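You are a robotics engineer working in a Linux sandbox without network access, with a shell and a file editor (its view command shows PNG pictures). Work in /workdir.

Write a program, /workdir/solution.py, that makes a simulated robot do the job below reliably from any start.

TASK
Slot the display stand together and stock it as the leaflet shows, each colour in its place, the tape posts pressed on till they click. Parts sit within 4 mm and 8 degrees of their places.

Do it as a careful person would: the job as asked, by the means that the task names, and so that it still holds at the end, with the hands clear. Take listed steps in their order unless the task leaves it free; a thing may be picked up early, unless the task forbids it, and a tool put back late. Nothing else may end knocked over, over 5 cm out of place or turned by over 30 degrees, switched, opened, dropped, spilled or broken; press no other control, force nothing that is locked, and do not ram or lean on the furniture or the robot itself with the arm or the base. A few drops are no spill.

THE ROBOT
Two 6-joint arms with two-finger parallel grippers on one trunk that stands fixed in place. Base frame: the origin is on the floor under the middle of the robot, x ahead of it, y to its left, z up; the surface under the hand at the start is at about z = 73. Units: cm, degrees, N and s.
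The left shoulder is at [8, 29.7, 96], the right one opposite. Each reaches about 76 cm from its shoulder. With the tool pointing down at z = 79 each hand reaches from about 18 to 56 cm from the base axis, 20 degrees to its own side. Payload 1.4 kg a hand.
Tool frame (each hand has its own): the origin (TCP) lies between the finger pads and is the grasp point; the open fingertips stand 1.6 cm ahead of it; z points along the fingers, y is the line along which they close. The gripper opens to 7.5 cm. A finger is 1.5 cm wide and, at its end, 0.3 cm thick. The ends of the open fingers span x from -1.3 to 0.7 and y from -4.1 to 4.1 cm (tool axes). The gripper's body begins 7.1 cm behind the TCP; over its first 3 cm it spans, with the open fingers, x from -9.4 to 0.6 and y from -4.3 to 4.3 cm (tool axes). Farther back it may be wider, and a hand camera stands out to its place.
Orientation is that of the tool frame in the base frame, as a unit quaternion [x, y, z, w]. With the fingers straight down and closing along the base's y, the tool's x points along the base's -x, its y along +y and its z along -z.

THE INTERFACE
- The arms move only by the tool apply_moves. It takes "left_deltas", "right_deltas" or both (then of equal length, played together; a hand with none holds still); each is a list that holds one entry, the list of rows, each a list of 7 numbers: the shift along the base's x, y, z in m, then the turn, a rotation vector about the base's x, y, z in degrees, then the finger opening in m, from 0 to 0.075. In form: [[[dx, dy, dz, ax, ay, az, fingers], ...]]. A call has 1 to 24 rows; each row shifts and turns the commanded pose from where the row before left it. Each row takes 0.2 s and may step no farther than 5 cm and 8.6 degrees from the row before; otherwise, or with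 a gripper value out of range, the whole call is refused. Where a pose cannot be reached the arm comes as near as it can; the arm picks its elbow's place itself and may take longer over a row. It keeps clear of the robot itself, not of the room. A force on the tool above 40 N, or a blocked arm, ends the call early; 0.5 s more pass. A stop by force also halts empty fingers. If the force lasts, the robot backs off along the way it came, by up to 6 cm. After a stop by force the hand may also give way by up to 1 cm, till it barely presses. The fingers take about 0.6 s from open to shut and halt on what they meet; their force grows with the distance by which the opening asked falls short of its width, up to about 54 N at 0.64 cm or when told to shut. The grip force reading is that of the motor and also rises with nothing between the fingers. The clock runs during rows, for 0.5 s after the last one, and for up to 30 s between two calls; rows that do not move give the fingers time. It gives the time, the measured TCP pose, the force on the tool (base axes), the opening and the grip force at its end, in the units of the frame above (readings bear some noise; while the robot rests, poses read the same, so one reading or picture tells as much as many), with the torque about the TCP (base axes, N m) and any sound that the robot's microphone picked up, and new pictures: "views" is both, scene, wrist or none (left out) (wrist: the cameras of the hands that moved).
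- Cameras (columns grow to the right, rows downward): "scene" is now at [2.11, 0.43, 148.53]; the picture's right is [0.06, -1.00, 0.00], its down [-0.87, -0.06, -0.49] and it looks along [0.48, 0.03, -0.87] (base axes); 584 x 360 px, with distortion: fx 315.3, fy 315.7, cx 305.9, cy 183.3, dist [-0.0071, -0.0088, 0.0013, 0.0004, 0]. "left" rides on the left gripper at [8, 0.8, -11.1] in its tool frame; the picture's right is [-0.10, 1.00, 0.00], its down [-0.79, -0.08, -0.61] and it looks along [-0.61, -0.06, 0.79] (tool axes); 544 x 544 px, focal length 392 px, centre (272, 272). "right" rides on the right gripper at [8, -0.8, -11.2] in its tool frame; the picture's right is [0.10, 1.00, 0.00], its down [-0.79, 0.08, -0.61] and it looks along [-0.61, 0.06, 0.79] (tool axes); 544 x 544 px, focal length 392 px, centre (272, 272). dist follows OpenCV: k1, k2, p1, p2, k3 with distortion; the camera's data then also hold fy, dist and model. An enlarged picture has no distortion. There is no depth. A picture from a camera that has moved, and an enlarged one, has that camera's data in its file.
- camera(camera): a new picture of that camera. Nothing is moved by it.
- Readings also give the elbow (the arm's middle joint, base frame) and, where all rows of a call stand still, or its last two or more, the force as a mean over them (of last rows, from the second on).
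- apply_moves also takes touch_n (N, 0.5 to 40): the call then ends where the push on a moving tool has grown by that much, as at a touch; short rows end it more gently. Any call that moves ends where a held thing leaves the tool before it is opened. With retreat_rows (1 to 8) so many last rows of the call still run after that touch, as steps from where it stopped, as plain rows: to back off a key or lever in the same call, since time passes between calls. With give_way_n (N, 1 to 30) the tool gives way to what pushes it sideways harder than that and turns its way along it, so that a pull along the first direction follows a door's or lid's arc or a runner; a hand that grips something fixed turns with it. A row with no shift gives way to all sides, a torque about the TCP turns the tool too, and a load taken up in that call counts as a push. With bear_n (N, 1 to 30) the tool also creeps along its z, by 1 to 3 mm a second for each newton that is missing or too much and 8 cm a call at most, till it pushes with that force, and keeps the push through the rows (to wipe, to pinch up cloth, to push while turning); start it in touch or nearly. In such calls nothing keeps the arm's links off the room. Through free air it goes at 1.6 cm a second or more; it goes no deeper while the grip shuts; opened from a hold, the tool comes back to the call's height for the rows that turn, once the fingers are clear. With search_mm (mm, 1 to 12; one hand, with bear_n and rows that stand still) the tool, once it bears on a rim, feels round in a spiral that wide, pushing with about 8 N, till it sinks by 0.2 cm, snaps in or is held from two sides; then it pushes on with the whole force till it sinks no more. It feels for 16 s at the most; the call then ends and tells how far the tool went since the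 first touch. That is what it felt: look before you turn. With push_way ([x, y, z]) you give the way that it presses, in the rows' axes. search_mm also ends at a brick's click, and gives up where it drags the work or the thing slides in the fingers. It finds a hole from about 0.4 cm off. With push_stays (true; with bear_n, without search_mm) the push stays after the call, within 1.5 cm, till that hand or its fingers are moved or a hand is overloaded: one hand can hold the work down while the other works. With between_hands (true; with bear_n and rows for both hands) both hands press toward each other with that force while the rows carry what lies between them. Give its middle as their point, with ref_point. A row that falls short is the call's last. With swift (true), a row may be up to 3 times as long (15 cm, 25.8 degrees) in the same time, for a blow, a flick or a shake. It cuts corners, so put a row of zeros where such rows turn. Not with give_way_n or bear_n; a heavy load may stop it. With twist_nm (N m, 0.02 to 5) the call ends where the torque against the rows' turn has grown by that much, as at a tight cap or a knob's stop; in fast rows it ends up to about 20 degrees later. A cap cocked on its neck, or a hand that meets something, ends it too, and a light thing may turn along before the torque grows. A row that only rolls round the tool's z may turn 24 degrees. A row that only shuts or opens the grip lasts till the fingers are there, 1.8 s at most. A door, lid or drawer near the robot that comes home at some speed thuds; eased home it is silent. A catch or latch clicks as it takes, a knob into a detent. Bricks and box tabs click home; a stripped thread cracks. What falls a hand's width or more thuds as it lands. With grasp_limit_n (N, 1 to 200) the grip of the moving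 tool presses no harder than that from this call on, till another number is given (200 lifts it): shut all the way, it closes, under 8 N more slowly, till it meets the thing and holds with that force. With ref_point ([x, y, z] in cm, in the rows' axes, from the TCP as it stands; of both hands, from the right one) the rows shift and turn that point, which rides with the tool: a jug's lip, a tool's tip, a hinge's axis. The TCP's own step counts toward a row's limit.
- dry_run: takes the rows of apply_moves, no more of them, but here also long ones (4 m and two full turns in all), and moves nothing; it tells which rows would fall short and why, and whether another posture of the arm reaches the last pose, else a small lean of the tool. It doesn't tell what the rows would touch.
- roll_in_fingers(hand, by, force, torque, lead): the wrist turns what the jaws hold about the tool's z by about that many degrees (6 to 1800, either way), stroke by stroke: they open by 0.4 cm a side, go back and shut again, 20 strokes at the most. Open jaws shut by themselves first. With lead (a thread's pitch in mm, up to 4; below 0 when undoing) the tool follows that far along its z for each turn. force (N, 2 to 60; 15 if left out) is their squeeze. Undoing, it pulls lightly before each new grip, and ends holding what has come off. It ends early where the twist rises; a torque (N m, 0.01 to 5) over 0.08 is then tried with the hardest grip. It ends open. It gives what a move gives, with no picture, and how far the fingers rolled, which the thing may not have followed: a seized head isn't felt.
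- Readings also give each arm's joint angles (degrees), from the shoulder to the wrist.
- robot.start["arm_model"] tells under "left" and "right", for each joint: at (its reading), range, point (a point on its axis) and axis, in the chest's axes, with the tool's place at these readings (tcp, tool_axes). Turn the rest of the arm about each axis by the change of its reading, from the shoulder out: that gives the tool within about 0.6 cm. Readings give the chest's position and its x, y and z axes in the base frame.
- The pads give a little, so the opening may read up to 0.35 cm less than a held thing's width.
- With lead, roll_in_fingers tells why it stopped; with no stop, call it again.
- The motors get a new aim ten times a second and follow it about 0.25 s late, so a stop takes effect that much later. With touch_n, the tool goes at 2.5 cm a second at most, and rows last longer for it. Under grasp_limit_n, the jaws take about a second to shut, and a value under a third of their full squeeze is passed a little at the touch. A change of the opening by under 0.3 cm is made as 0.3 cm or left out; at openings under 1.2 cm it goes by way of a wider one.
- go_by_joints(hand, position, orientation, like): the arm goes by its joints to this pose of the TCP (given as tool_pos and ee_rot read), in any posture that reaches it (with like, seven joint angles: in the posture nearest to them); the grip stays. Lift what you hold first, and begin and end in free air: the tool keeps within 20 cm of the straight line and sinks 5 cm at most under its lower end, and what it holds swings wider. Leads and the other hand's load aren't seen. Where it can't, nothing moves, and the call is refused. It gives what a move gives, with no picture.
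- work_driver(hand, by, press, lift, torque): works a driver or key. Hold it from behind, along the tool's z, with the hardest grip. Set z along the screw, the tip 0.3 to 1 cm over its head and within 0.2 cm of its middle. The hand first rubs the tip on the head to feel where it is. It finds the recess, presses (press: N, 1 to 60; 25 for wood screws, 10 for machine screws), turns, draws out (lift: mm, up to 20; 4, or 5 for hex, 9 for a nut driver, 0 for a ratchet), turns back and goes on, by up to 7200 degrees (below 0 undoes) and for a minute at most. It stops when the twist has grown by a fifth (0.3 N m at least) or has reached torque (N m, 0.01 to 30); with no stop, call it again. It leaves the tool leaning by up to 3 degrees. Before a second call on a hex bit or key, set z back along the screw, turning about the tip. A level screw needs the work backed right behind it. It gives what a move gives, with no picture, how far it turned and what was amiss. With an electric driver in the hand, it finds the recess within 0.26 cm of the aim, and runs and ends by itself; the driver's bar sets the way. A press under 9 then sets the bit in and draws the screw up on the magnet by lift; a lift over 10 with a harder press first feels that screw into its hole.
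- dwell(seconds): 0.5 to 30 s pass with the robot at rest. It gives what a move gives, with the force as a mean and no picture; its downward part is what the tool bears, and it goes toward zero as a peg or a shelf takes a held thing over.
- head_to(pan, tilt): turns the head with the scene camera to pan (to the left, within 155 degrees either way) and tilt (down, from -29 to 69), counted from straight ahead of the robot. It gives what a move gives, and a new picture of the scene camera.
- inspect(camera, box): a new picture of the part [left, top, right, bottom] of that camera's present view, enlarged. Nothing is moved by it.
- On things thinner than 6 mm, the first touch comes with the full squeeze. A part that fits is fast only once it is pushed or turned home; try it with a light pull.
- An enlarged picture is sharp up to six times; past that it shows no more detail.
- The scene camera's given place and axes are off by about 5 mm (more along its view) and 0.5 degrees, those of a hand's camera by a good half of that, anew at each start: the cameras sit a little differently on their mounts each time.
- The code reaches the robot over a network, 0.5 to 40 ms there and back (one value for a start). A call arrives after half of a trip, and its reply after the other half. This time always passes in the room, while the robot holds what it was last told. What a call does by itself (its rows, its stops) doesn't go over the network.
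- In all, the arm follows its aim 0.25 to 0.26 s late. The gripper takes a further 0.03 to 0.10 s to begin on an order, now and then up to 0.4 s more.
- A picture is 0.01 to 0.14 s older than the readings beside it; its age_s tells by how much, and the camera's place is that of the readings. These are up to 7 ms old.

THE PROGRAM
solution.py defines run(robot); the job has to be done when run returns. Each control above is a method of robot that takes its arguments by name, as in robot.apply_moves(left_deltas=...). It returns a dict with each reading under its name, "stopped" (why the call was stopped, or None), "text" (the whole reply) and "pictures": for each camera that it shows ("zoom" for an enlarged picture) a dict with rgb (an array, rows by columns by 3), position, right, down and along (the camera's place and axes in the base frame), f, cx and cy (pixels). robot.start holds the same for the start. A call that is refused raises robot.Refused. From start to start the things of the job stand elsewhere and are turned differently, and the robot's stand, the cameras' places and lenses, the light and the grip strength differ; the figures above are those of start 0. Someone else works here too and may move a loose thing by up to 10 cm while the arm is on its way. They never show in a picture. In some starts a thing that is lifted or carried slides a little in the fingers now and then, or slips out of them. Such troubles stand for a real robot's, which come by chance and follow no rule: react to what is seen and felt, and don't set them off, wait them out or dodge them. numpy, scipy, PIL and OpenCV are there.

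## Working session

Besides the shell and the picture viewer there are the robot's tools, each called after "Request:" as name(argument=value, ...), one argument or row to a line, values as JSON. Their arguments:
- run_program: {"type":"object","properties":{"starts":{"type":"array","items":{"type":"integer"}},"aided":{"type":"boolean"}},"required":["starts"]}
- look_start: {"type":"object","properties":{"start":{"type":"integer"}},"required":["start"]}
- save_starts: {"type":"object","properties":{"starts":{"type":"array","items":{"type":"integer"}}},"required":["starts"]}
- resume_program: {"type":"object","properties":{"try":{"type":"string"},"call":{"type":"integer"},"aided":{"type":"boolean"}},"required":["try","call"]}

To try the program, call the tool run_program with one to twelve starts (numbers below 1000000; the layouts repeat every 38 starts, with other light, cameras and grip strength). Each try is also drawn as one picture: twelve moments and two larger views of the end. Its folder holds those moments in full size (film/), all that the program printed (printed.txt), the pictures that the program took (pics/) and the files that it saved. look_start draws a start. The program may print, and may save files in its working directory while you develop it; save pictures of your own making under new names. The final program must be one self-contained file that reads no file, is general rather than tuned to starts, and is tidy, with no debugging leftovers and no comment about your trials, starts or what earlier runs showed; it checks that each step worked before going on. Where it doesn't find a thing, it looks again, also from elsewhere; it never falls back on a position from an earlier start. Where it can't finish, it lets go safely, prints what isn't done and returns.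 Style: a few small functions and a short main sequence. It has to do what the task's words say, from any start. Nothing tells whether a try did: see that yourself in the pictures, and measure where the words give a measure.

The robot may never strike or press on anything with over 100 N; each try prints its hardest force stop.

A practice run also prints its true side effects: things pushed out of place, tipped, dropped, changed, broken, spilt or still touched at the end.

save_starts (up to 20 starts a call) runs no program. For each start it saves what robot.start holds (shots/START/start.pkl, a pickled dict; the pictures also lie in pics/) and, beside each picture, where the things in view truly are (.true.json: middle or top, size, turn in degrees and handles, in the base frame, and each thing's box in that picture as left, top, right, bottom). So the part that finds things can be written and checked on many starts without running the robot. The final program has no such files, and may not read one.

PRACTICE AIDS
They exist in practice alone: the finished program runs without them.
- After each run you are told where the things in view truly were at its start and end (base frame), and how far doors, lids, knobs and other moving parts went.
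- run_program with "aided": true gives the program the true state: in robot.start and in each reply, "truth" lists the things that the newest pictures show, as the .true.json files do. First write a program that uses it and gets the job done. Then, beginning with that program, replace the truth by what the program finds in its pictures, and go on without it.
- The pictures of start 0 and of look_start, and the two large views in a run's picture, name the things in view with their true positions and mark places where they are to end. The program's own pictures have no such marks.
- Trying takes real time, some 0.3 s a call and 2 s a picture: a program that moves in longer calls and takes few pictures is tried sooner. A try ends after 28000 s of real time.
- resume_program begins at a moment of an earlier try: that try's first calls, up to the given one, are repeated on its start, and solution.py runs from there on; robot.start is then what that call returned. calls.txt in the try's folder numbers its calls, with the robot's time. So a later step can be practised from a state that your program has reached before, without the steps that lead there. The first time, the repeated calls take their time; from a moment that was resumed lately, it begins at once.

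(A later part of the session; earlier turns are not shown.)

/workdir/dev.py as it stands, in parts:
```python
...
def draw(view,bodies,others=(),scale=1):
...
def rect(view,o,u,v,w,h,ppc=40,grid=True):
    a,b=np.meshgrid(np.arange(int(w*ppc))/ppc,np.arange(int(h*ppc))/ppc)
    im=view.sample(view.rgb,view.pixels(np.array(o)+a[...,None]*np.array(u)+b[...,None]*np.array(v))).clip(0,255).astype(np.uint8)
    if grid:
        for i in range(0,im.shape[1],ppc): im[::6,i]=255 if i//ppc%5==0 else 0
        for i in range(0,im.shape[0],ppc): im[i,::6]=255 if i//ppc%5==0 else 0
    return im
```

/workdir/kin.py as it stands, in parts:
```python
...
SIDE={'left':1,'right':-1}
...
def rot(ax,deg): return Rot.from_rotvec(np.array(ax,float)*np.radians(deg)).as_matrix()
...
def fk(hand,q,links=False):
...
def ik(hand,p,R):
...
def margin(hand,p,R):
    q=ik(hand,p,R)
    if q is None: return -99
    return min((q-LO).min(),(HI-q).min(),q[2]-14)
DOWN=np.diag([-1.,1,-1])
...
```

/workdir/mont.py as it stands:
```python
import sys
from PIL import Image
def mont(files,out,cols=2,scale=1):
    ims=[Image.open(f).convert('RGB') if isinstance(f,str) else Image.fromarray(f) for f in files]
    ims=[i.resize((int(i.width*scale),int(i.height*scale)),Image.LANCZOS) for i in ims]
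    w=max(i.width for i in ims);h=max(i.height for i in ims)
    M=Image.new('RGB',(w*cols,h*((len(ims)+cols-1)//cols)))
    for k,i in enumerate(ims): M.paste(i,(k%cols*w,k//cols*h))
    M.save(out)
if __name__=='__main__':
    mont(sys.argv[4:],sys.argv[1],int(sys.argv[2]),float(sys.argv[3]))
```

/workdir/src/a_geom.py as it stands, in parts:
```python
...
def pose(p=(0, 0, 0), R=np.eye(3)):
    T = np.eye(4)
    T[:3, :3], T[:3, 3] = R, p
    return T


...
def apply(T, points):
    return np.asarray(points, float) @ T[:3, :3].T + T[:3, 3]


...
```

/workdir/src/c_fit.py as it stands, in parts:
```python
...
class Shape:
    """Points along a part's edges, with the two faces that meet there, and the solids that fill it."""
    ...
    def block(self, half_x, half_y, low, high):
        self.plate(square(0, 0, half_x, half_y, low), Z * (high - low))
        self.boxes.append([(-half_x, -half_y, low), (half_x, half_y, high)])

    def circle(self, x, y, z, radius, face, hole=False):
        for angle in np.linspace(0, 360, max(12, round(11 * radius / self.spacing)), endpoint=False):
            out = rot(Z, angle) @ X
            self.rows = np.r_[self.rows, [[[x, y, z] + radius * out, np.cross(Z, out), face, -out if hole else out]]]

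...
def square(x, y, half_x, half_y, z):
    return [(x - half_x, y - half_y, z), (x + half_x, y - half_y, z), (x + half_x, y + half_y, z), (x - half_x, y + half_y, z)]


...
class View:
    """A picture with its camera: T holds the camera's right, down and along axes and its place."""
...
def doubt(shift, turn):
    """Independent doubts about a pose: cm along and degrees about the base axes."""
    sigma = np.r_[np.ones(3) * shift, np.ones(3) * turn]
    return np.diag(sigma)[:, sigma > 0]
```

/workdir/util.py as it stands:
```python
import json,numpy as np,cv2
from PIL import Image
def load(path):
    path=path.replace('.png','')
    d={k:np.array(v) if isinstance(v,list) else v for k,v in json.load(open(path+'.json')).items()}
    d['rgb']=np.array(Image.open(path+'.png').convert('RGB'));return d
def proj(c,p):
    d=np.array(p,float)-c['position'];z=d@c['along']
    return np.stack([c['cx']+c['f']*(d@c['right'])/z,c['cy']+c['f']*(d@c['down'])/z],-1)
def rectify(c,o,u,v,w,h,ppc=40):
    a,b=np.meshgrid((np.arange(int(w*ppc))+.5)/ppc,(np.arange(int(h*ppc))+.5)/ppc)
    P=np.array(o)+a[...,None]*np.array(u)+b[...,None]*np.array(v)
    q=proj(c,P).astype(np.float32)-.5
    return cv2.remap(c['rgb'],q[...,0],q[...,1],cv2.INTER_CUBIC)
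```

```bash
cd /workdir; cat > plot.py <<'E'
import numpy as np,cv2
from mont import mont
COL=[(220,30,30),(30,120,220),(20,160,40),(200,140,0),(150,0,200),(0,0,0),(0,180,180)]
def plot(series,title='',size=(520,380),lines=False,xl=None,yl=None):
    im=np.full((size[1],size[0],3),255,np.uint8)
    A=np.concatenate([np.c_[x,y] for x,y in series]);lo,hi=A.min(0).astype(float),A.max(0).astype(float)
    if xl: lo[0],hi[0]=xl
    if yl: lo[1],hi[1]=yl
    d=hi-lo+1e-9;lo-=.05*d;hi+=.05*d
    def px(x,y): return (int(40+(x-lo[0])/(hi[0]-lo[0])*(size[0]-45)),int(size[1]-20-(y-lo[1])/(hi[1]-lo[1])*(size[1]-40)))
    for a in(0,1):
        s=10**np.floor(np.log10((hi[a]-lo[a])/3));s*= 5 if (hi[a]-lo[a])/s>20 else 2 if (hi[a]-lo[a])/s>9 else 1
        for t in np.arange(np.ceil(lo[a]/s)*s,hi[a],s):
            p,q=(px(t,lo[1]),px(t,hi[1])) if a==0 else (px(lo[0],t),px(hi[0],t))
            cv2.line(im,p,q,(120,)*3 if abs(t)<1e-9 else (220,)*3);cv2.putText(im,'%g'%round(t,4),(p[0]-8,size[1]-5) if a==0 else (2,p[1]+4),0,.38,(0,0,0))
    for k,(x,y) in enumerate(series):
        P=[px(a,b) for a,b in zip(x,y)]
        for p in P: cv2.circle(im,p,2,COL[k%7],-1)
        if lines: cv2.polylines(im,[np.array(P)],False,COL[k%7])
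    cv2.putText(im,title,(45,14),0,.5,(0,0,0));return im
E
cat > t3.py <<'E'
import pickle,sys
from kin import *
from plot import *
S=[[] for j in range(6)]
for st in(38,76):
    L=pickle.load(open(f'runs/008_start{st}/log.pkl','rb'))
    for H in('right','left'):
        D=[];prev=None
        for tag,h,p,R,r in L:
            if h!=H: continue
            qc=ik(h,p,R);q=np.delete(r[h+'_joint angles'],2)
            if tag=='step': D.append([qc-prev,q-prev])
            prev=q
        D=np.array(D)
        for j in range(6): S[j].append((D[:,0,j]+np.random.randn(len(D))*.02,D[:,1,j]+np.random.randn(len(D))*.02))
mont([plot(S[j],f'J{j+1}: dq vs cmd-q_old') for j in range(6)],'/tmp/m.png',3)
E
python3 t3.py
```

```text
(no output)
```

View /tmp/m.png

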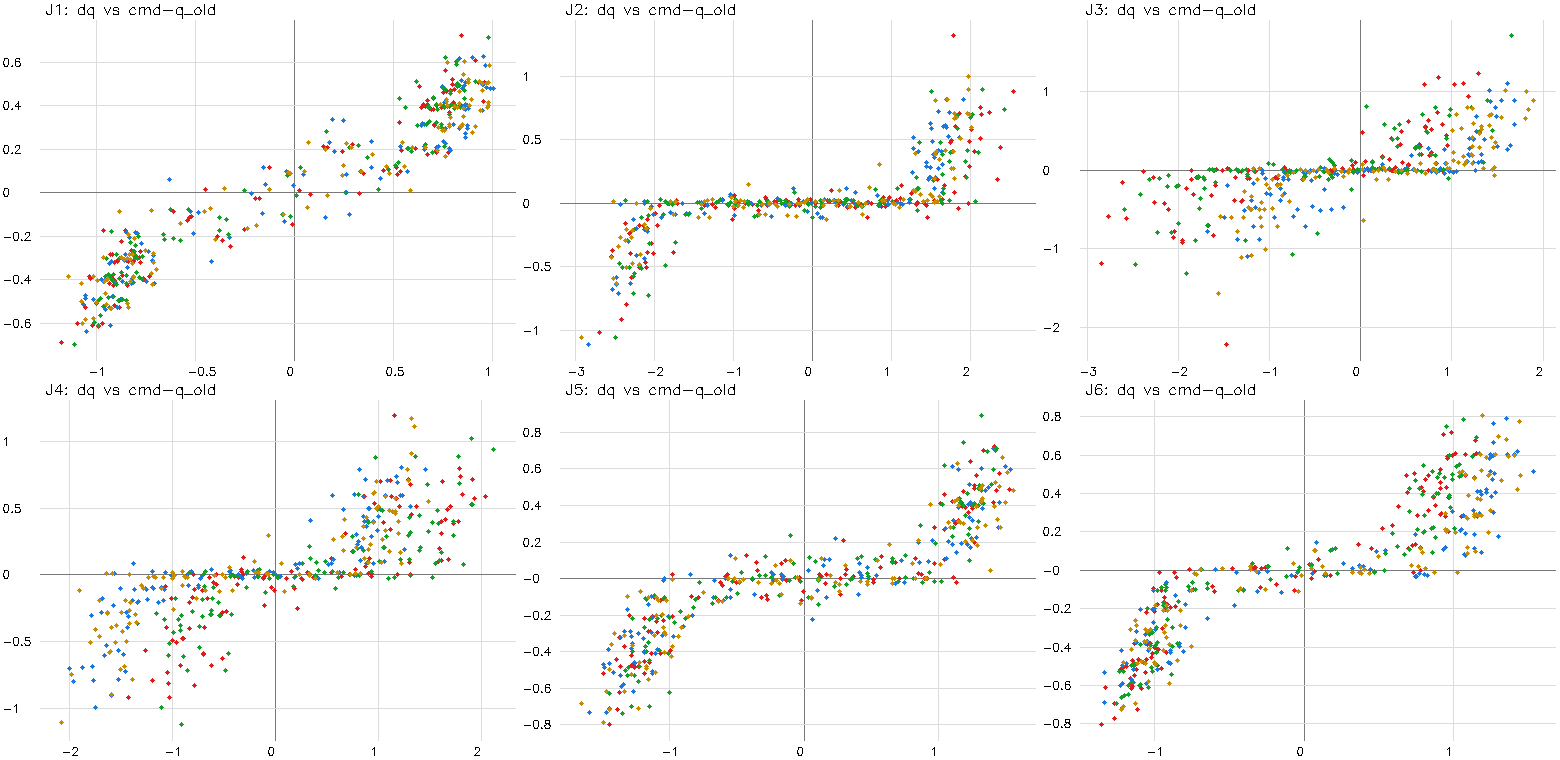

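```bash
cd /workdir; cat > solution.py <<'E'
import numpy as np, pickle, sys
sys.path.insert(0,'/workdir')
from kin import *
LOG=[]
def run(robot):
    rng=np.random.default_rng(1)
    r=robot.start
    def park(h):
        s=SIDE[h];R=rot([0,0,1],s*70)@DOWN
        robot.go_by_joints(hand=h,position=[14,s*52,100],orientation=Rot.from_matrix(R).as_quat())
    park('left');park('right')
    for h in ('right',):
        s=SIDE[h]
        p=np.array([52,s*4,88.]);R=rot(Z,-s*25)@rot(Y,-30)@DOWN
        r=robot.go_by_joints(hand=h,position=p,orientation=Rot.from_matrix(R).as_quat())
        def go(p2,R2,tag,views=None,hold=0,grip=0.075,n=None):
            nonlocal p,R
            d=p2-p;a=Rot.from_matrix(R2@R.T).as_rotvec(degrees=True)
            n=n or int(max(np.linalg.norm(d)/2.5,np.linalg.norm(a)/6))+1
            rows=[list(d/100/n)+list(a/n)+[grip]]*n+[[0]*6+[grip]]*hold
            r=robot.apply_moves(**{h+'_deltas':[rows]},**({'views':views} if views else {}))
            p,R=p2,R2
            LOG.append((tag,h,p,R,{k:v for k,v in r.items() if k!='text'}))
            return r
        q=ik(h,p,R);p0,R0=p,R
        for j in range(6):
            for k in np.r_[np.arange(0,4,.15),np.arange(4,-4,-.15),np.arange(-4,0,.5)]:
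                go(*fk(h,q+k*np.eye(6)[j]),f'j{j}')
        for j in range(3):
            for k in np.r_[np.arange(0,3,.1),np.arange(3,-3,-.1),np.arange(-3,0,.5)]:
                go(p0+k*np.eye(3)[j],R0,f'c{j}')
    pickle.dump(LOG,open('log.pkl','wb'))
E
cat > t4.py <<'E'
from dev import *
import kin,sys
B=Shape((215,160,100),0.5);B.block(10,12,-1.8,0)
for y in(-9.5,9.5):B.rim(square(0,y,7.04,.34,0),Z,True)
def shelf(c):
    S=Shape(c,.5);S.block(11.5,2.5,0,1)
    for x in(-9.5,9.5):S.rim(square(x,0,.34,1.05,1),Z,True)
    return S
bodies=[(B,pose([51.5,4.5,74.8])),(shelf((225,175,45)),pose([50,-11.7,73])),(shelf((230,215,195)),pose([49.2,-18.9,73]))]
out=[];ims=[]
for st in(38,76):
    L=pickle.load(open(f'runs/008_start{st}/log.pkl','rb'))
    for tag,h,p,R,r in L:
        if not r['pictures'] or tag=='grip': continue
        v=View(r['pictures'][h]);T=pose(r[h+'_tool_pos'],Rotation.from_quat(r[h+'_ee_rot']).as_matrix())
        v.free[v.smooth.max(2)<55]=0;v.free=cv2.erode(cv2.morphologyEx(v.free,cv2.MORPH_CLOSE,np.ones((15,15))),np.ones((5,5)))
        v.free[400:]=0
        f=Fit([v],bodies,T[:3,3],doubt(.7,3))
        Tt=inv(f.motion)@T;v.T=inv(f.motion)@v.T
        sd=np.sqrt(np.diag(f.spread))
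        if f.match>.8 and sd[:3].max()<.1: out.append((st,h,tag,np.delete(r[h+'_joint angles'],2),T,Tt,kin.ik(h,p,R),sd))
        else: ims.append(draw(v,bodies))
pickle.dump(out,open('/tmp/true.pkl','wb'))
print(len(out),len(ims))
for o in out[::5]: print(o[0],o[1],o[2],o[3],gap(o[4],o[5]),o[7][:3].max().round(2))
if ims: mont(ims[:8],'/tmp/m.png',4,.8)
E
python3 t4.py
```

```text
159 9
38 right far [32.6 52.8 47.4 71.3 94.2 32.1] [-0.37 -0.08 -0.31 -0.    1.08  1.39] 0.02
38 right far [ 29.2  47.6  70.4  32.7  83.  -12.8] [-0.26 -0.42 -0.39 -0.86  0.46  1.14] 0.05
38 right far [40.4 43.9 55.5 60.3 98.6 22.4] [-0.32 -0.14 -0.39 -0.96  0.98  1.28] 0.04
38 right step [ 41.4  39.9  59.   62.1 109.4  41.1] [-0.13 -0.34 -0.63 -0.76  1.58  1.02] 0.09
38 right far [43.6 50.  54.2 71.1 92.9 25.4] [-0.29 -0.21 -0.35 -0.62  0.93  1.1 ] 0.04
38 right far [ 50.4  42.1  66.1  51.3 117.6  50.6] [-0.08 -0.43 -0.75 -1.27  1.41  0.9 ] 0.04
38 right step [42.9 54.9 49.5 65.9 95.  39.2] [-0.32 -0.22 -0.38 -0.8   1.09  1.14] 0.03
38 right far [ 45.6  49.6  59.8  56.7 101.3  41.7] [-0.11 -0.39 -0.48 -0.79  1.3   1.01] 0.03
38 right far [ 46.3  41.3  69.8  46.6 115.5  47. ] [-0.11 -0.36 -0.63 -1.07  1.45  1.17] 0.04
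38 left far [ 37.7  27.4  96.9  26.8 104.6  24.7] [ 0.09 -0.09  0.02  0.42 -0.86 -0.13] 0.03
38 left far [ 43.6  32.5  86.2  37.9 100.8  23.8] [ 0.13 -0.12 -0.12  0.32 -0.89 -0.18] 0.03
38 left step [29.8 22.1 80.1 49.8 88.6 -4.6] [-0.14 -0.41 -0.01  0.44 -1.2  -0.61] 0.07
38 left far [30.9 40.3 61.4 76.5 89.4 15.2] [ 0.1  -0.38 -0.11  0.01 -1.25 -0.77] 0.05
38 left far [32.9 41.8 55.9 72.1 97.1 37. ] [ 0.07 -0.31 -0.02  0.28 -1.06 -0.63] 0.05
38 left far [ 25.4  39.9  79.4  46.4  86.  -11.3] [ 0.04 -0.32 -0.07  0.32 -1.11 -0.72] 0.03
38 left far [41.9 47.1 69.1 35.8 99.  18.7] [ 0.12 -0.06 -0.02  0.37 -1.02 -0.1 ] 0.06
76 right step [34.3 53.4 48.3 73.6 96.6 34.4] [-0.07 -0.26 -0.67  0.46  1.3   0.54] 0.02
76 right far [ 43.9  32.1  86.1  48.1 106.6  48.9] [ 0.01 -0.28 -0.75 -0.11  1.51  0.77] 0.03
76 right far [35.8 40.7 83.5 31.  96.7 14. ] [-0.17 -0.09 -0.67 -0.32  1.43  1.21] 0.02
76 right far [ 42.6  40.2  88.2  20.7 103.6  20.3] [ 0.15 -0.4  -0.76 -0.79  1.32  0.88] 0.02
76 right step [41.6 44.6 67.2 49.4 89.5  4.9] [-0.13 -0.15 -0.63 -0.56  1.13  1.16] 0.03
76 right far [ 37.   33.4  91.6  41.8 100.7  36.1] [-0.17 -0.04 -0.63  0.14  1.48  1.15] 0.02
76 right far [37.3 33.6 67.2 68.9 90.7  0.6] [-0.1  -0.25 -0.62 -0.21  1.12  0.46] 0.05
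76 right step [ 47.8  51.1  60.   59.6 103.5  40.6] [ 0.03 -0.34 -0.8  -0.31  1.58  0.4 ] 0.03
76 left step [ 21.1  37.9  78.7  36.4  78.6 -26.8] [-0.62 -0.17  0.05  0.22 -0.87 -0.77] 0.06
76 left far [33.8 41.5 79.3 52.7 95.7 41. ] [-0.51 -0.45 -0.02 -0.16 -0.95 -0.86] 0.02
76 left far [ 28.7  39.3  72.8  38.4  81.  -17.3] [-0.69 -0.18  0.01  0.47 -1.15 -0.37] 0.04
76 left far [ 24.5  28.5  76.9  46.6  78.5 -20.3] [-0.72 -0.22  0.01  0.48 -1.1  -0.53] 0.06
76 left step [29.  40.  59.1 78.8 88.7 14.6] [-0.53 -0.49 -0.1   0.05 -0.97 -0.68] 0.05
76 left far [33.3 36.1 79.2 43.6 96.9 17.2] [-0.56 -0.21 -0.12  0.08 -0.65 -0.56] 0.03
76 left far [ 27.8  46.6  53.1  62.2  85.2 -13.3] [-0.68 -0.38 -0.01  0.11 -1.04 -0.8 ] 0.05
76 left far [32.5 33.2 68.1 75.4 92.  30.1] [-0.57 -0.6  -0.12 -0.27 -0.81 -0.86] 0.05
```

Request:
run_program(
  starts=[38],
)

```text
start 38: the program ran to its end; ended at 597 s after 825 calls; force stops 0; side effects: none; picture: runs/009_start38/film.png
truly, at the start (base frame, cm): stand base middle [51.5, 4.5, 73.9], turned -90.0 degrees; stepped side middle [54.2, 33.3, 83.5], turned -78.0 degrees; stepped side middle [55.2, 28.4, 83.5], turned -78.0 degrees; header sign middle [55.7, 23.4, 76.4], turned 12.0 degrees; stand shelf middle [49.2, -18.9, 73.5], turned 0.0 degrees; stand shelf middle [51.2, -29.0, 73.5], turned 0.0 degrees; stand shelf middle [50.0, -11.7, 74.0], turned 0.0 degrees; washi tape roll middle [29.3, -19.4, 73.7], turned 96.0 degrees; flower stamp middle [36.9, 17.1, 74.2], turned -78.0 degrees; washi tape roll middle [36.2, 1.3, 73.7], turned -30.0 degrees; flower stamp middle [31.9, 36.0, 74.2], turned -134.0 degrees; washi tape roll middle [29.3, -0.8, 73.7], turned 86.0 degrees; flower stamp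 middle [29.6, 14.6, 74.2], turned 106.0 degrees; glitter jar middle [30.1, 23.4, 74.9], turned 114.0 degrees; glitter jar middle [33.1, 29.2, 74.9], turned -94.0 degrees; glitter jar middle [31.1, 7.6, 74.9], turned 176.0 degrees
truly, at the end (base frame, cm): stand base middle [51.5, 4.5, 73.9], turned -90.0 degrees; stepped side middle [54.2, 33.3, 83.5], turned -78.0 degrees; stepped side middle [55.2, 28.4, 83.5], turned -78.0 degrees; header sign middle [55.7, 23.4, 76.4], turned 12.0 degrees; stand shelf middle [49.2, -18.9, 73.5], turned 0.0 degrees; stand shelf middle [51.2, -29.0, 73.5], turned 0.0 degrees; stand shelf middle [50.0, -11.7, 74.0], turned 0.0 degrees; washi tape roll middle [29.3, -19.4, 73.7], turned 96.0 degrees; flower stamp middle [36.9, 17.1, 74.2], turned -78.0 degrees; washi tape roll middle [36.2, 1.3, 73.7], turned -30.0 degrees; flower stamp middle [31.9, 36.0, 74.2], turned -134.0 degrees; washi tape roll middle [29.3, -0.8, 73.7], turned 86.0 degrees; flower stamp middle [29.6, 14.6, 74.2], turned 106.0 degrees; glitter jar middle [30.1, 23.4, 74.9], turned 114.0 degrees; glitter jar middle [33.1, 29.2, 74.9], turned -94.0 degrees; glitter jar middle [31.1, 7.6, 74.9], turned 176.0 degrees
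```

```bash
cd /workdir; cat > t5.py <<'E'
import pickle,sys
from kin import *
from plot import *
def jac(h,q):
    p,R=fk(h,q);J=[]
    for j in range(6):
        p2,R2=fk(h,q+np.eye(6)[j]*.01);J.append(np.r_[(p2-p),Rot.from_matrix(R2@R.T).as_rotvec(degrees=True)]/.01)
    return np.array(J).T
L=pickle.load(open('runs/009_start38/log.pkl','rb'))
ims=[]
for t in['j0','j1','j2','j3','j4','j5']:
    j=int(t[1]);D=[(ik(h,p,R),np.delete(r[h+'_joint angles'],2),ik(h,r[h+'_tool_pos'],Rot.from_quat(r[h+'_ee_rot']).as_matrix())) for tag,h,p,R,r in L if tag==t];D=np.array(D);q0=D[0,0]
    ims.append(plot([(D[:,0,j]-q0[j],D[:,2,k]-q0[k]) for k in range(6)],t,lines=True))
for t in['c0','c1','c2']:
    j=int(t[1]);D=np.array([(p,r[h+'_tool_pos']) for tag,h,p,R,r in L if tag==t]);p0=D[0,0]
    ims.append(plot([(D[:,0,j]-p0[j],D[:,1,k]-p0[k]) for k in range(3)],t,lines=True))
mont(ims,'/tmp/m.png',3)
O=pickle.load(open('/tmp/true.pkl','rb'))
for st in(38,76):
  for h in SIDE:
    A=[];b=[]
    for o in O:
        if o[0]==st and o[1]==h:
            T,Tt=o[4],o[5];e=np.r_[Tt[:3,3]-T[:3,3],Rot.from_matrix(Tt[:3,:3]@T[:3,:3].T).as_rotvec(degrees=True)]
            R=T[:3,:3];A.append(np.c_[jac(h,o[3]),np.block([[R,0*R],[0*R,R]])]);b.append(e)
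    A=np.array(A);b=np.array(b);w=np.array([1,1,1,.3,.3,.3])
    for cols in (slice(0,6),slice(6,12),slice(0,12)):
        a=(A[:,:,cols]*w[:,None]).reshape(len(A)*6,-1);x=np.linalg.solve(a.T@a+np.eye(a.shape[1])*.01,a.T@(b*w).ravel())
        print(st,h,len(A),x,'rms',np.sqrt(((A[:,:,cols]@x-b)**2).mean(0)))
E
python3 t5.py
```

```text
38 left 37 [ 0.5  -0.29  0.64 -1.1   0.88 -0.18] rms [0.11 0.13 0.07 0.17 0.23 0.19]
38 left 37 [-0.14 -0.16  0.08 -0.6  -0.84  0.61] rms [0.1  0.13 0.07 0.4  0.21 0.19]
38 left 37 [ 0.25 -0.48  0.83 -1.08  0.31 -0.2  -0.06 -0.06  0.07 -0.52 -0.12  0.21] rms [0.1  0.13 0.07 0.19 0.14 0.19]
38 right 41 [-0.21  0.5   0.12  0.52 -0.6  -1.32] rms [0.09 0.13 0.09 0.19 0.18 0.18]
38 right 41 [ 0.46 -0.23  0.37  0.1   1.23 -1.33] rms [0.14 0.13 0.1  0.33 0.18 0.2 ]
38 right 41 [-0.5   0.19  0.25  0.32 -0.65 -0.83  0.23  0.15  0.13  0.15  0.33 -0.84] rms [0.08 0.11 0.08 0.13 0.14 0.18]
76 left 40 [ 0.87 -1.3   2.34 -1.59  0.55  0.11] rms [0.12 0.17 0.1  0.25 0.22 0.19]
76 left 40 [ 0.41 -0.48 -0.07 -0.18 -0.65  0.7 ] rms [0.11 0.15 0.1  0.4  0.21 0.19]
76 left 40 [ 0.44 -0.84  1.37 -1.18  0.27 -0.14  0.33 -0.25 -0.   -0.18 -0.    0.18] rms [0.1  0.13 0.09 0.23 0.15 0.19]
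76 right 41 [-0.42  0.89 -0.15  0.25 -1.06 -1.08] rms [0.11 0.12 0.09 0.25 0.16 0.2 ]
76 right 41 [ 0.34 -0.16  0.6  -0.35  1.34 -0.87] rms [0.13 0.13 0.09 0.32 0.18 0.22]
76 right 41 [-0.44  0.23  0.14  0.33 -0.69 -0.57  0.12  0.12  0.38 -0.22  0.47 -0.59] rms [0.09 0.11 0.08 0.13 0.16 0.2 ]
```

View /tmp/m.png

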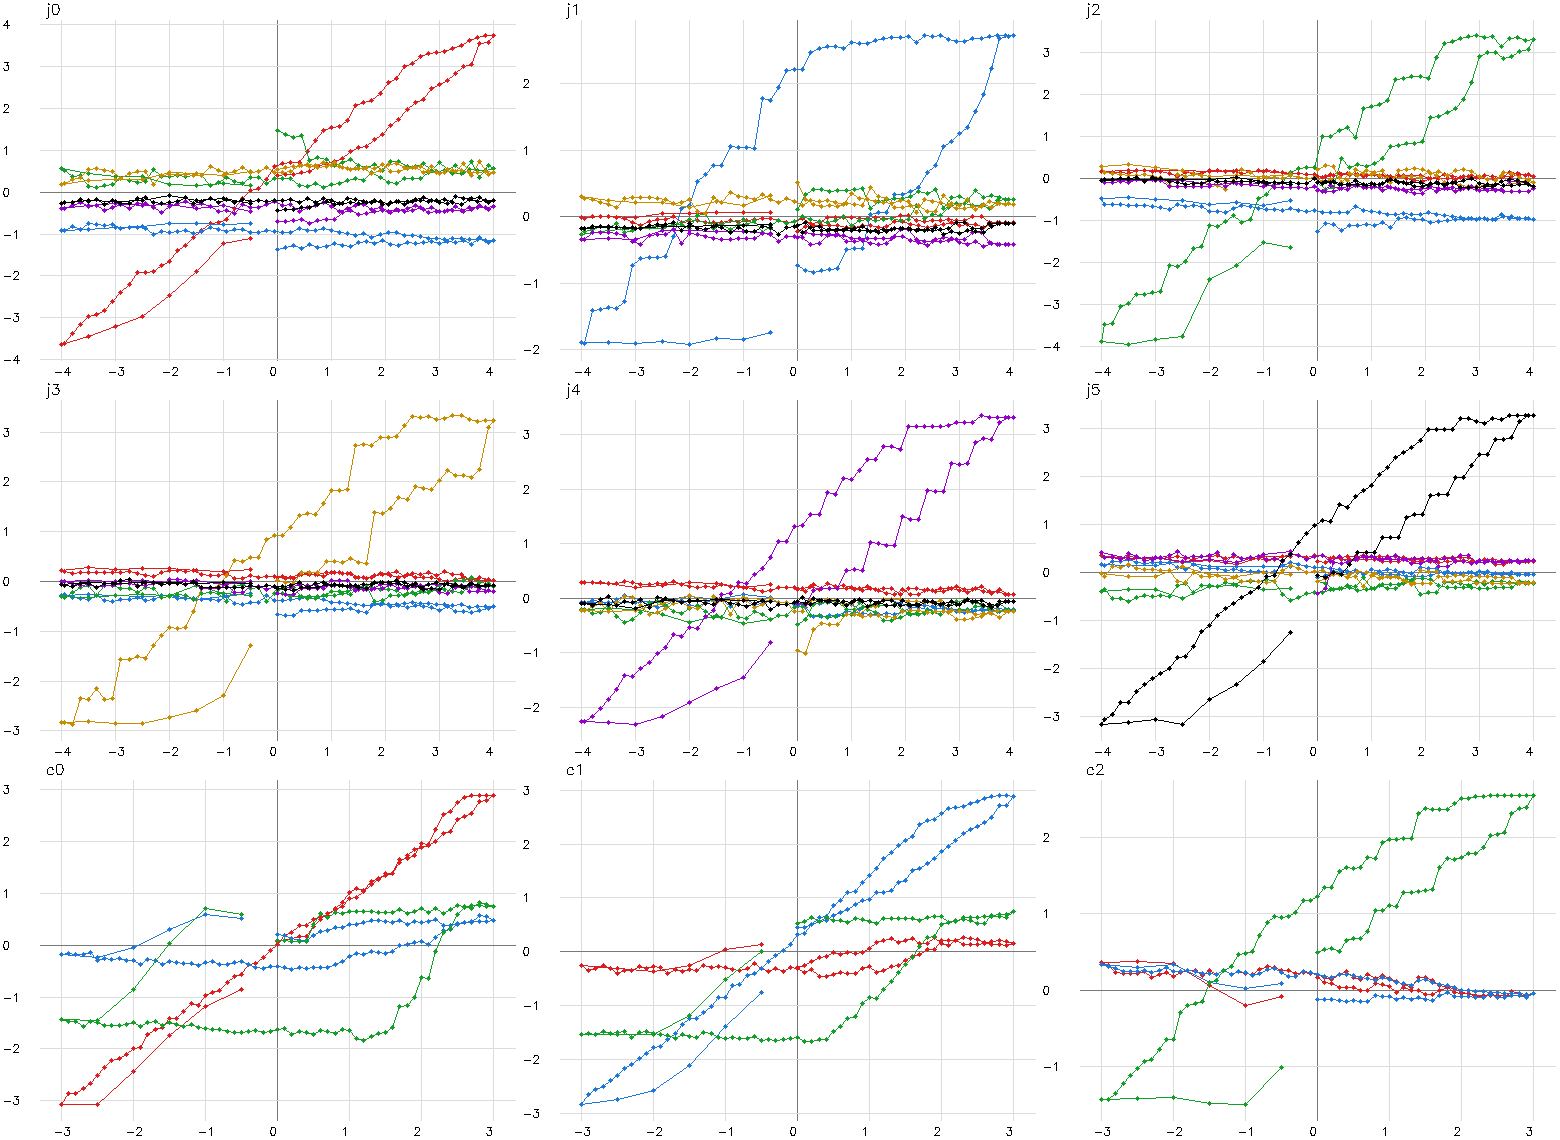

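```bash
cd /workdir
cat > solution.py <<'E'
import numpy as np, pickle, sys
sys.path.insert(0,'/workdir')
from kin import *
from util import proj
LOG=[]
def zoom(robot,name,c,p,k):
    u=proj(c,p);H,W=c['rgb'].shape[:2];w,h=W/k/2,H/k/2
    u=np.clip(u,[w,h],[W-w,H-h])
    return robot.inspect(camera=name,box=[int(u[0]-w),int(u[1]-h),int(u[0]+w),int(u[1]+h)])
def run(robot):
    r=robot.start
    def park(h):
        s=SIDE[h];R=rot([0,0,1],s*70)@DOWN
        robot.go_by_joints(hand=h,position=[14,s*52,100],orientation=Rot.from_matrix(R).as_quat())
    park('left');park('right')
    c=robot.head_to(pan=0,tilt=52)['pictures']['scene']
    h='right';s=-1
    def go(p2,R2,tag='',views=None,hold=0,grip=0.075,n=None,**kw):
        nonlocal p,R
        d=p2-p;a=Rot.from_matrix(R2@R.T).as_rotvec(degrees=True)
        n=n or int(max(np.linalg.norm(d)/2.5,np.linalg.norm(a)/7))+1
        rows=[list(d/100/n)+list(a/n)+[grip]]*n+[[0]*6+[grip]]*hold
        r=robot.apply_moves(**{h+'_deltas':[rows]},**({'views':views} if views else {}),**kw)
        p,R=np.array(p2,float),R2
        print(tag,p,r[h+'_tool_pos'],r[h+'_wrist_force'],r['stopped'],r[h+'_joint angles'])
        return r
    p=np.array([40,0,100.]);R=rot(Z,50)@rot(Y,-30)@DOWN
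    r=robot.go_by_joints(hand=h,position=p,orientation=Rot.from_matrix(R).as_quat())
    al=np.array([.66,0,-.75])
    for roll,g in ((0,.075),(0,0),(90,.075),(90,0.)):
        R2=np.c_[np.cross(al,Y),al,Y]@rot(Z,roll)
        if margin(h,[45,10,102],R2)<0: R2=np.c_[np.cross(al,Y),al,Y]@rot(Z,180+roll)
        print(ik(h,[45,10,102],R2))
        r=go(np.array([45,10,102.]),R2,grip=g,hold=4)
        z=zoom(robot,'scene',c,p-10*Y,2.2)
        LOG.append((r,z))
    pickle.dump(LOG,open('log.pkl','wb'))
    go(np.array([50,2,90.]),rot(Z,30)@rot(Y,-20)@DOWN,grip=0)
    go(np.array([50,2,77.]),R,grip=0)
    go(np.array([50,2,74.]),R,grip=0,n=6)
    go(np.array([50,8,74.]),R,grip=0,n=12,bear_n=12)
    go(np.array([47,12,74.]),R,grip=0,n=12,bear_n=12)
    r=robot.apply_moves(right_deltas=[[[0,0,0.02,0,0,0,0]]*5],views='scene')
E
```

```text
(no output)
```

Request:
run_program(
  starts=[38],
)

```text
start 38: the program ran to its end; ended at 30 s after 18 calls; force stops 0; side effects: fs base is still touched; picture: runs/010_start38/film.png
truly, at the start (base frame, cm): stand base middle [51.5, 4.5, 73.9], turned -90.0 degrees; stepped side middle [54.2, 33.3, 83.5], turned -78.0 degrees; stepped side middle [55.2, 28.4, 83.5], turned -78.0 degrees; header sign middle [55.7, 23.4, 76.4], turned 12.0 degrees; stand shelf middle [49.2, -18.9, 73.5], turned 0.0 degrees; stand shelf middle [51.2, -29.0, 73.5], turned 0.0 degrees; stand shelf middle [50.0, -11.7, 74.0], turned 0.0 degrees; washi tape roll middle [29.3, -19.4, 73.7], turned 96.0 degrees; flower stamp middle [36.9, 17.1, 74.2], turned -78.0 degrees; washi tape roll middle [36.2, 1.3, 73.7], turned -30.0 degrees; flower stamp middle [31.9, 36.0, 74.2], turned -134.0 degrees; washi tape roll middle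 [29.3, -0.8, 73.7], turned 86.0 degrees; flower stamp middle [29.6, 14.6, 74.2], turned 106.0 degrees; glitter jar middle [30.1, 23.4, 74.9], turned 114.0 degrees; glitter jar middle [33.1, 29.2, 74.9], turned -94.0 degrees; glitter jar middle [31.1, 7.6, 74.9], turned 176.0 degrees
truly, at the end (base frame, cm): stand base middle [51.6, 4.7, 73.9], turned -90.0 degrees; stepped side middle [54.2, 33.3, 83.5], turned -78.0 degrees; stepped side middle [55.2, 28.4, 83.5], turned -78.0 degrees; header sign middle [55.7, 23.4, 76.4], turned 12.0 degrees; stand shelf middle [49.2, -18.9, 73.5], turned 0.0 degrees; stand shelf middle [51.2, -29.0, 73.5], turned 0.0 degrees; stand shelf middle [50.0, -11.7, 74.0], turned 0.0 degrees; washi tape roll middle [29.3, -19.4, 73.7], turned 96.0 degrees; flower stamp middle [36.9, 17.1, 74.2], turned -78.0 degrees; washi tape roll middle [36.2, 1.3, 73.7], turned -30.0 degrees; flower stamp middle [31.9, 36.0, 74.2], turned -134.0 degrees; washi tape roll middle [29.3, -0.8, 73.7], turned 86.0 degrees; flower stamp middle [29.6, 14.6, 74.2], turned 106.0 degrees; glitter jar middle [30.1, 23.4, 74.9], turned 114.0 degrees; glitter jar middle [33.1, 29.2, 74.9], turned -94.0 degrees; glitter jar middle [31.1, 7.6, 74.9], turned 176.0 degrees
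[ 28.92  38.84  92.44 -41.29  28.92  48.65]
 [ 45.  10. 102.] [44.81, 10.21, 103.1] [-1.1, 0.2, 1.8] None [29.3, 37.4, 0.0, 92.3, -40.3, 29.6, 48.0]
[ 28.92  38.84  92.44 -41.29  28.92  48.65]
 [ 45.  10. 102.] [44.8, 10.2, 103.08] [-0.5, 0.2, 1.1] None [29.3, 37.5, 0.0, 92.3, -40.3, 29.5, 47.9]
[ 32.92  28.42 108.83 -47.25  32.92 -41.35]
 [ 45.  10. 102.] [45.31, 9.88, 100.52] [6.3, 2.5, -2.4] None [32.5, 30.1, 0.0, 108.3, -46.7, 32.4, -40.5]
[ 32.92  28.42 108.83 -47.25  32.92 -41.35]
 [ 45.  10. 102.] [45.3, 9.88, 100.54] [3.9, 1.7, -2.9] None [32.5, 30.1, 0.0, 108.4, -46.7, 32.3, -40.7]
 [50.  2. 90.] [50.93, 3.55, 91.04] [-5.0, -2.2, -0.2] None [36.7, 64.3, 0.0, 22.7, 68.1, 91.2, 4.4]
 [50.  2. 77.] [49.64, 2.43, 78.27] [0.1, 1.5, 2.2] None [36.6, 63.4, 0.0, 52.9, 43.6, 91.5, 5.5]
 [50.  2. 74.] [50.08, 2.78, 76.71] [-2.2, -0.8, 6.0] None [36.7, 64.8, 0.0, 53.9, 39.9, 91.6, 5.5]
 [50.  8. 74.] [52.31, 6.53, 76.71] [-1.6, -3.4, 9.7] None [38.9, 83.7, 0.0, 16.4, 56.4, 94.5, 8.4]
 [47. 12. 74.] [52.31, 6.74, 76.71] [-1.2, -3.5, 10.5] None [39.3, 84.5, 0.0, 14.9, 56.9, 95.3, 8.8]
```

```bash
cd /workdir; cat > t6.py <<'E'
from dev import *
L=pickle.load(open('runs/010_start38/log.pkl','rb'));ims=[]
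for k,(r,z) in enumerate(L):
    v=View(z['pictures']['zoom'],1.0);v.rgb=255*(v.rgb/255)**.55
    T=pose(r['right_tool_pos'],Rotation.from_quat(r['right_ee_rot']).as_matrix());R=T[:3,:3]
    if k<2: ims.append(rect(v,apply(T,[0,12,4]),-R[:,2],-R[:,1],28,24,25))
    else: ims.append(rect(v,apply(T,[12,0,4]),-R[:,2],-R[:,0],28,24,25))
mont(ims,'/tmp/m.png',2)
L=pickle.load(open('runs/008_start38/log.pkl','rb'))
G=[(h,r) for tag,h,p,R,r in L if tag=='grip']
print([r[h+'_grip_width'] for h,r in G])
mont([(255*(G[i][1]['pictures'][G[i][0]]['rgb']/255)**.6).astype(np.uint8) for i in(5,2,4,11,8,10)],'/tmp/m2.png',3)
E
python3 t6.py
```

```text
[6.0, 4.5, 3.0, 1.5, 0.0, 7.49, 6.0, 4.5, 3.0, 1.5, 0.0, 7.49]
```

View /tmp/m.png

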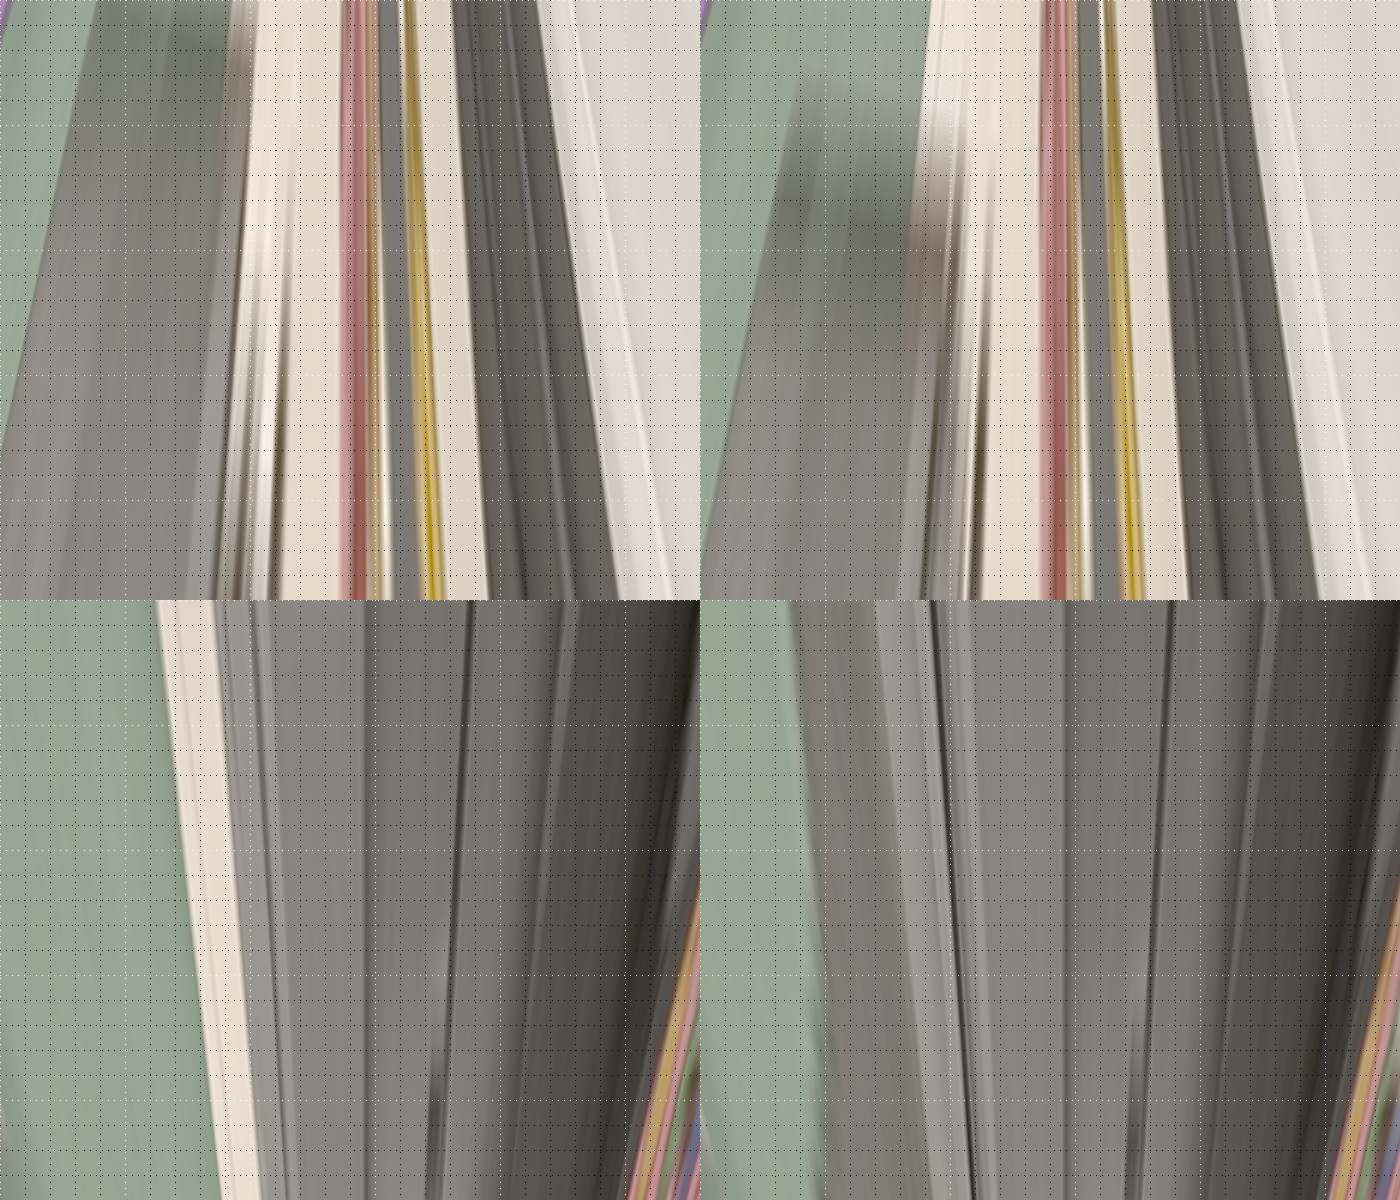

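View /tmp/m2.png

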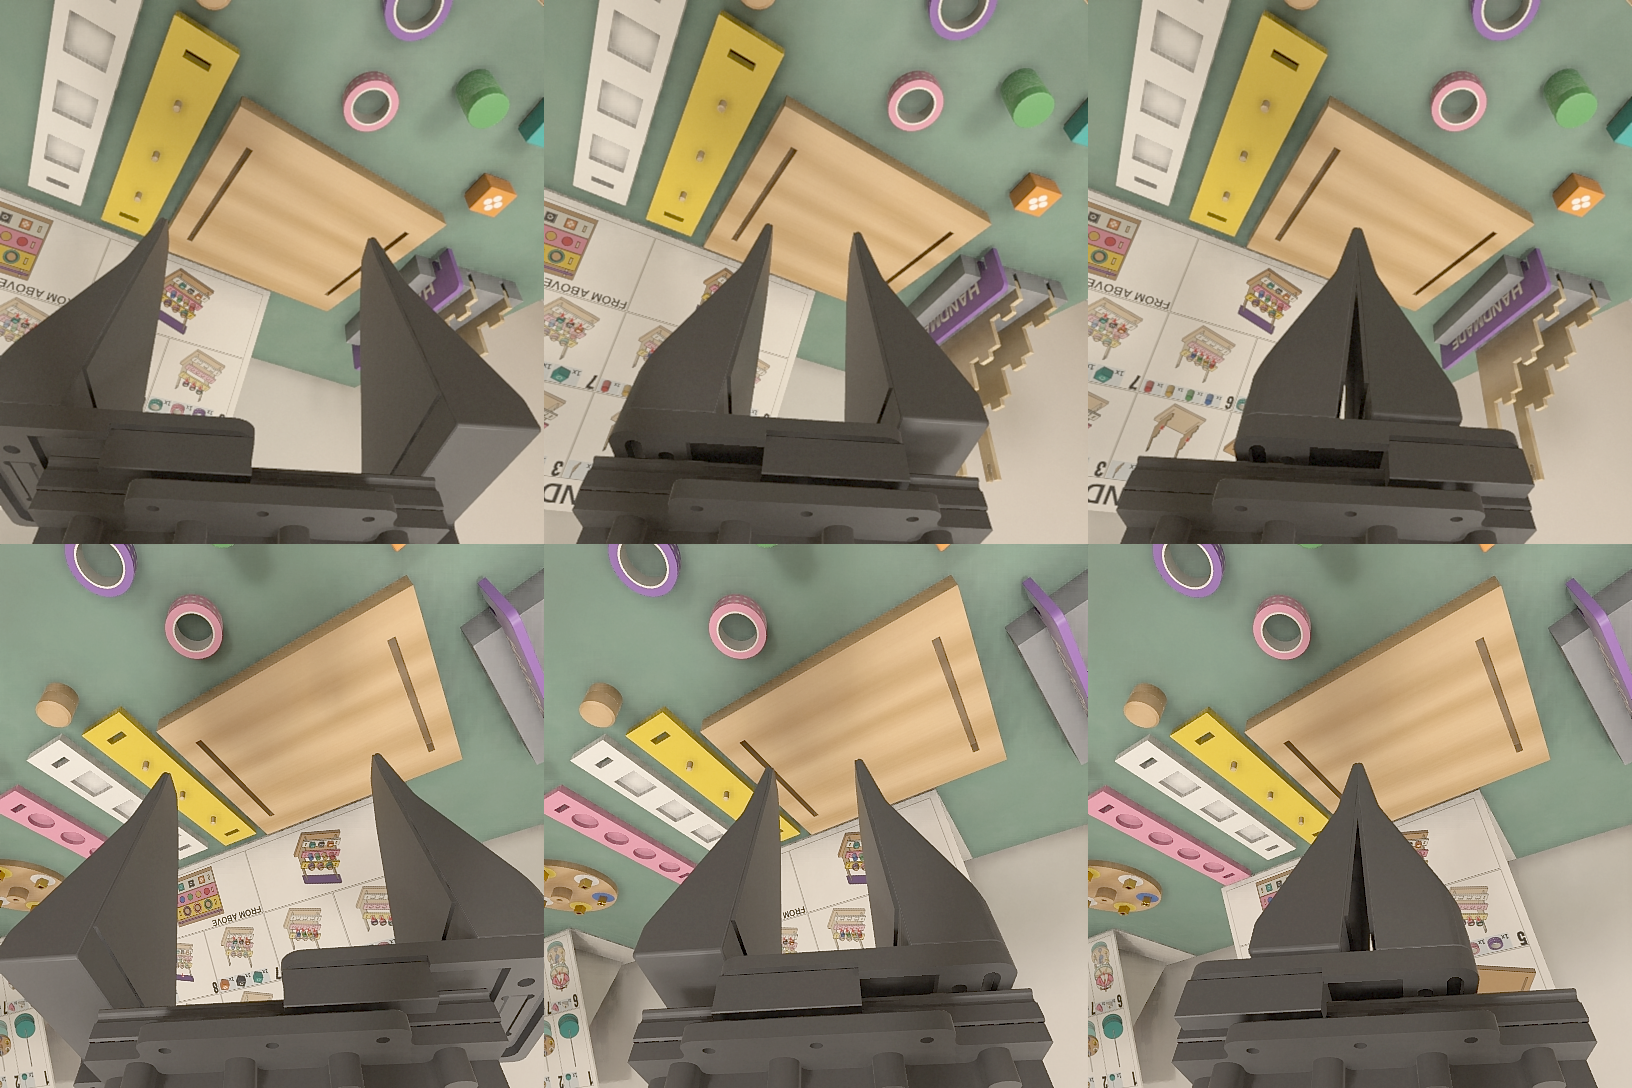

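```bash
cd /workdir; sed -i 's/if k<2:/if k>=2:/; s/\[0,12,4\]/[-2,12,4]/' t6.py; sed -i "s/^mont(ims,'\/tmp\/m.png',2)/mont([ims[0],ims[2]],'\/tmp\/m.png',2)/" t6.py; python3 t6.py
```

```text
[6.0, 4.5, 3.0, 1.5, 0.0, 7.49, 6.0, 4.5, 3.0, 1.5, 0.0, 7.49]
```

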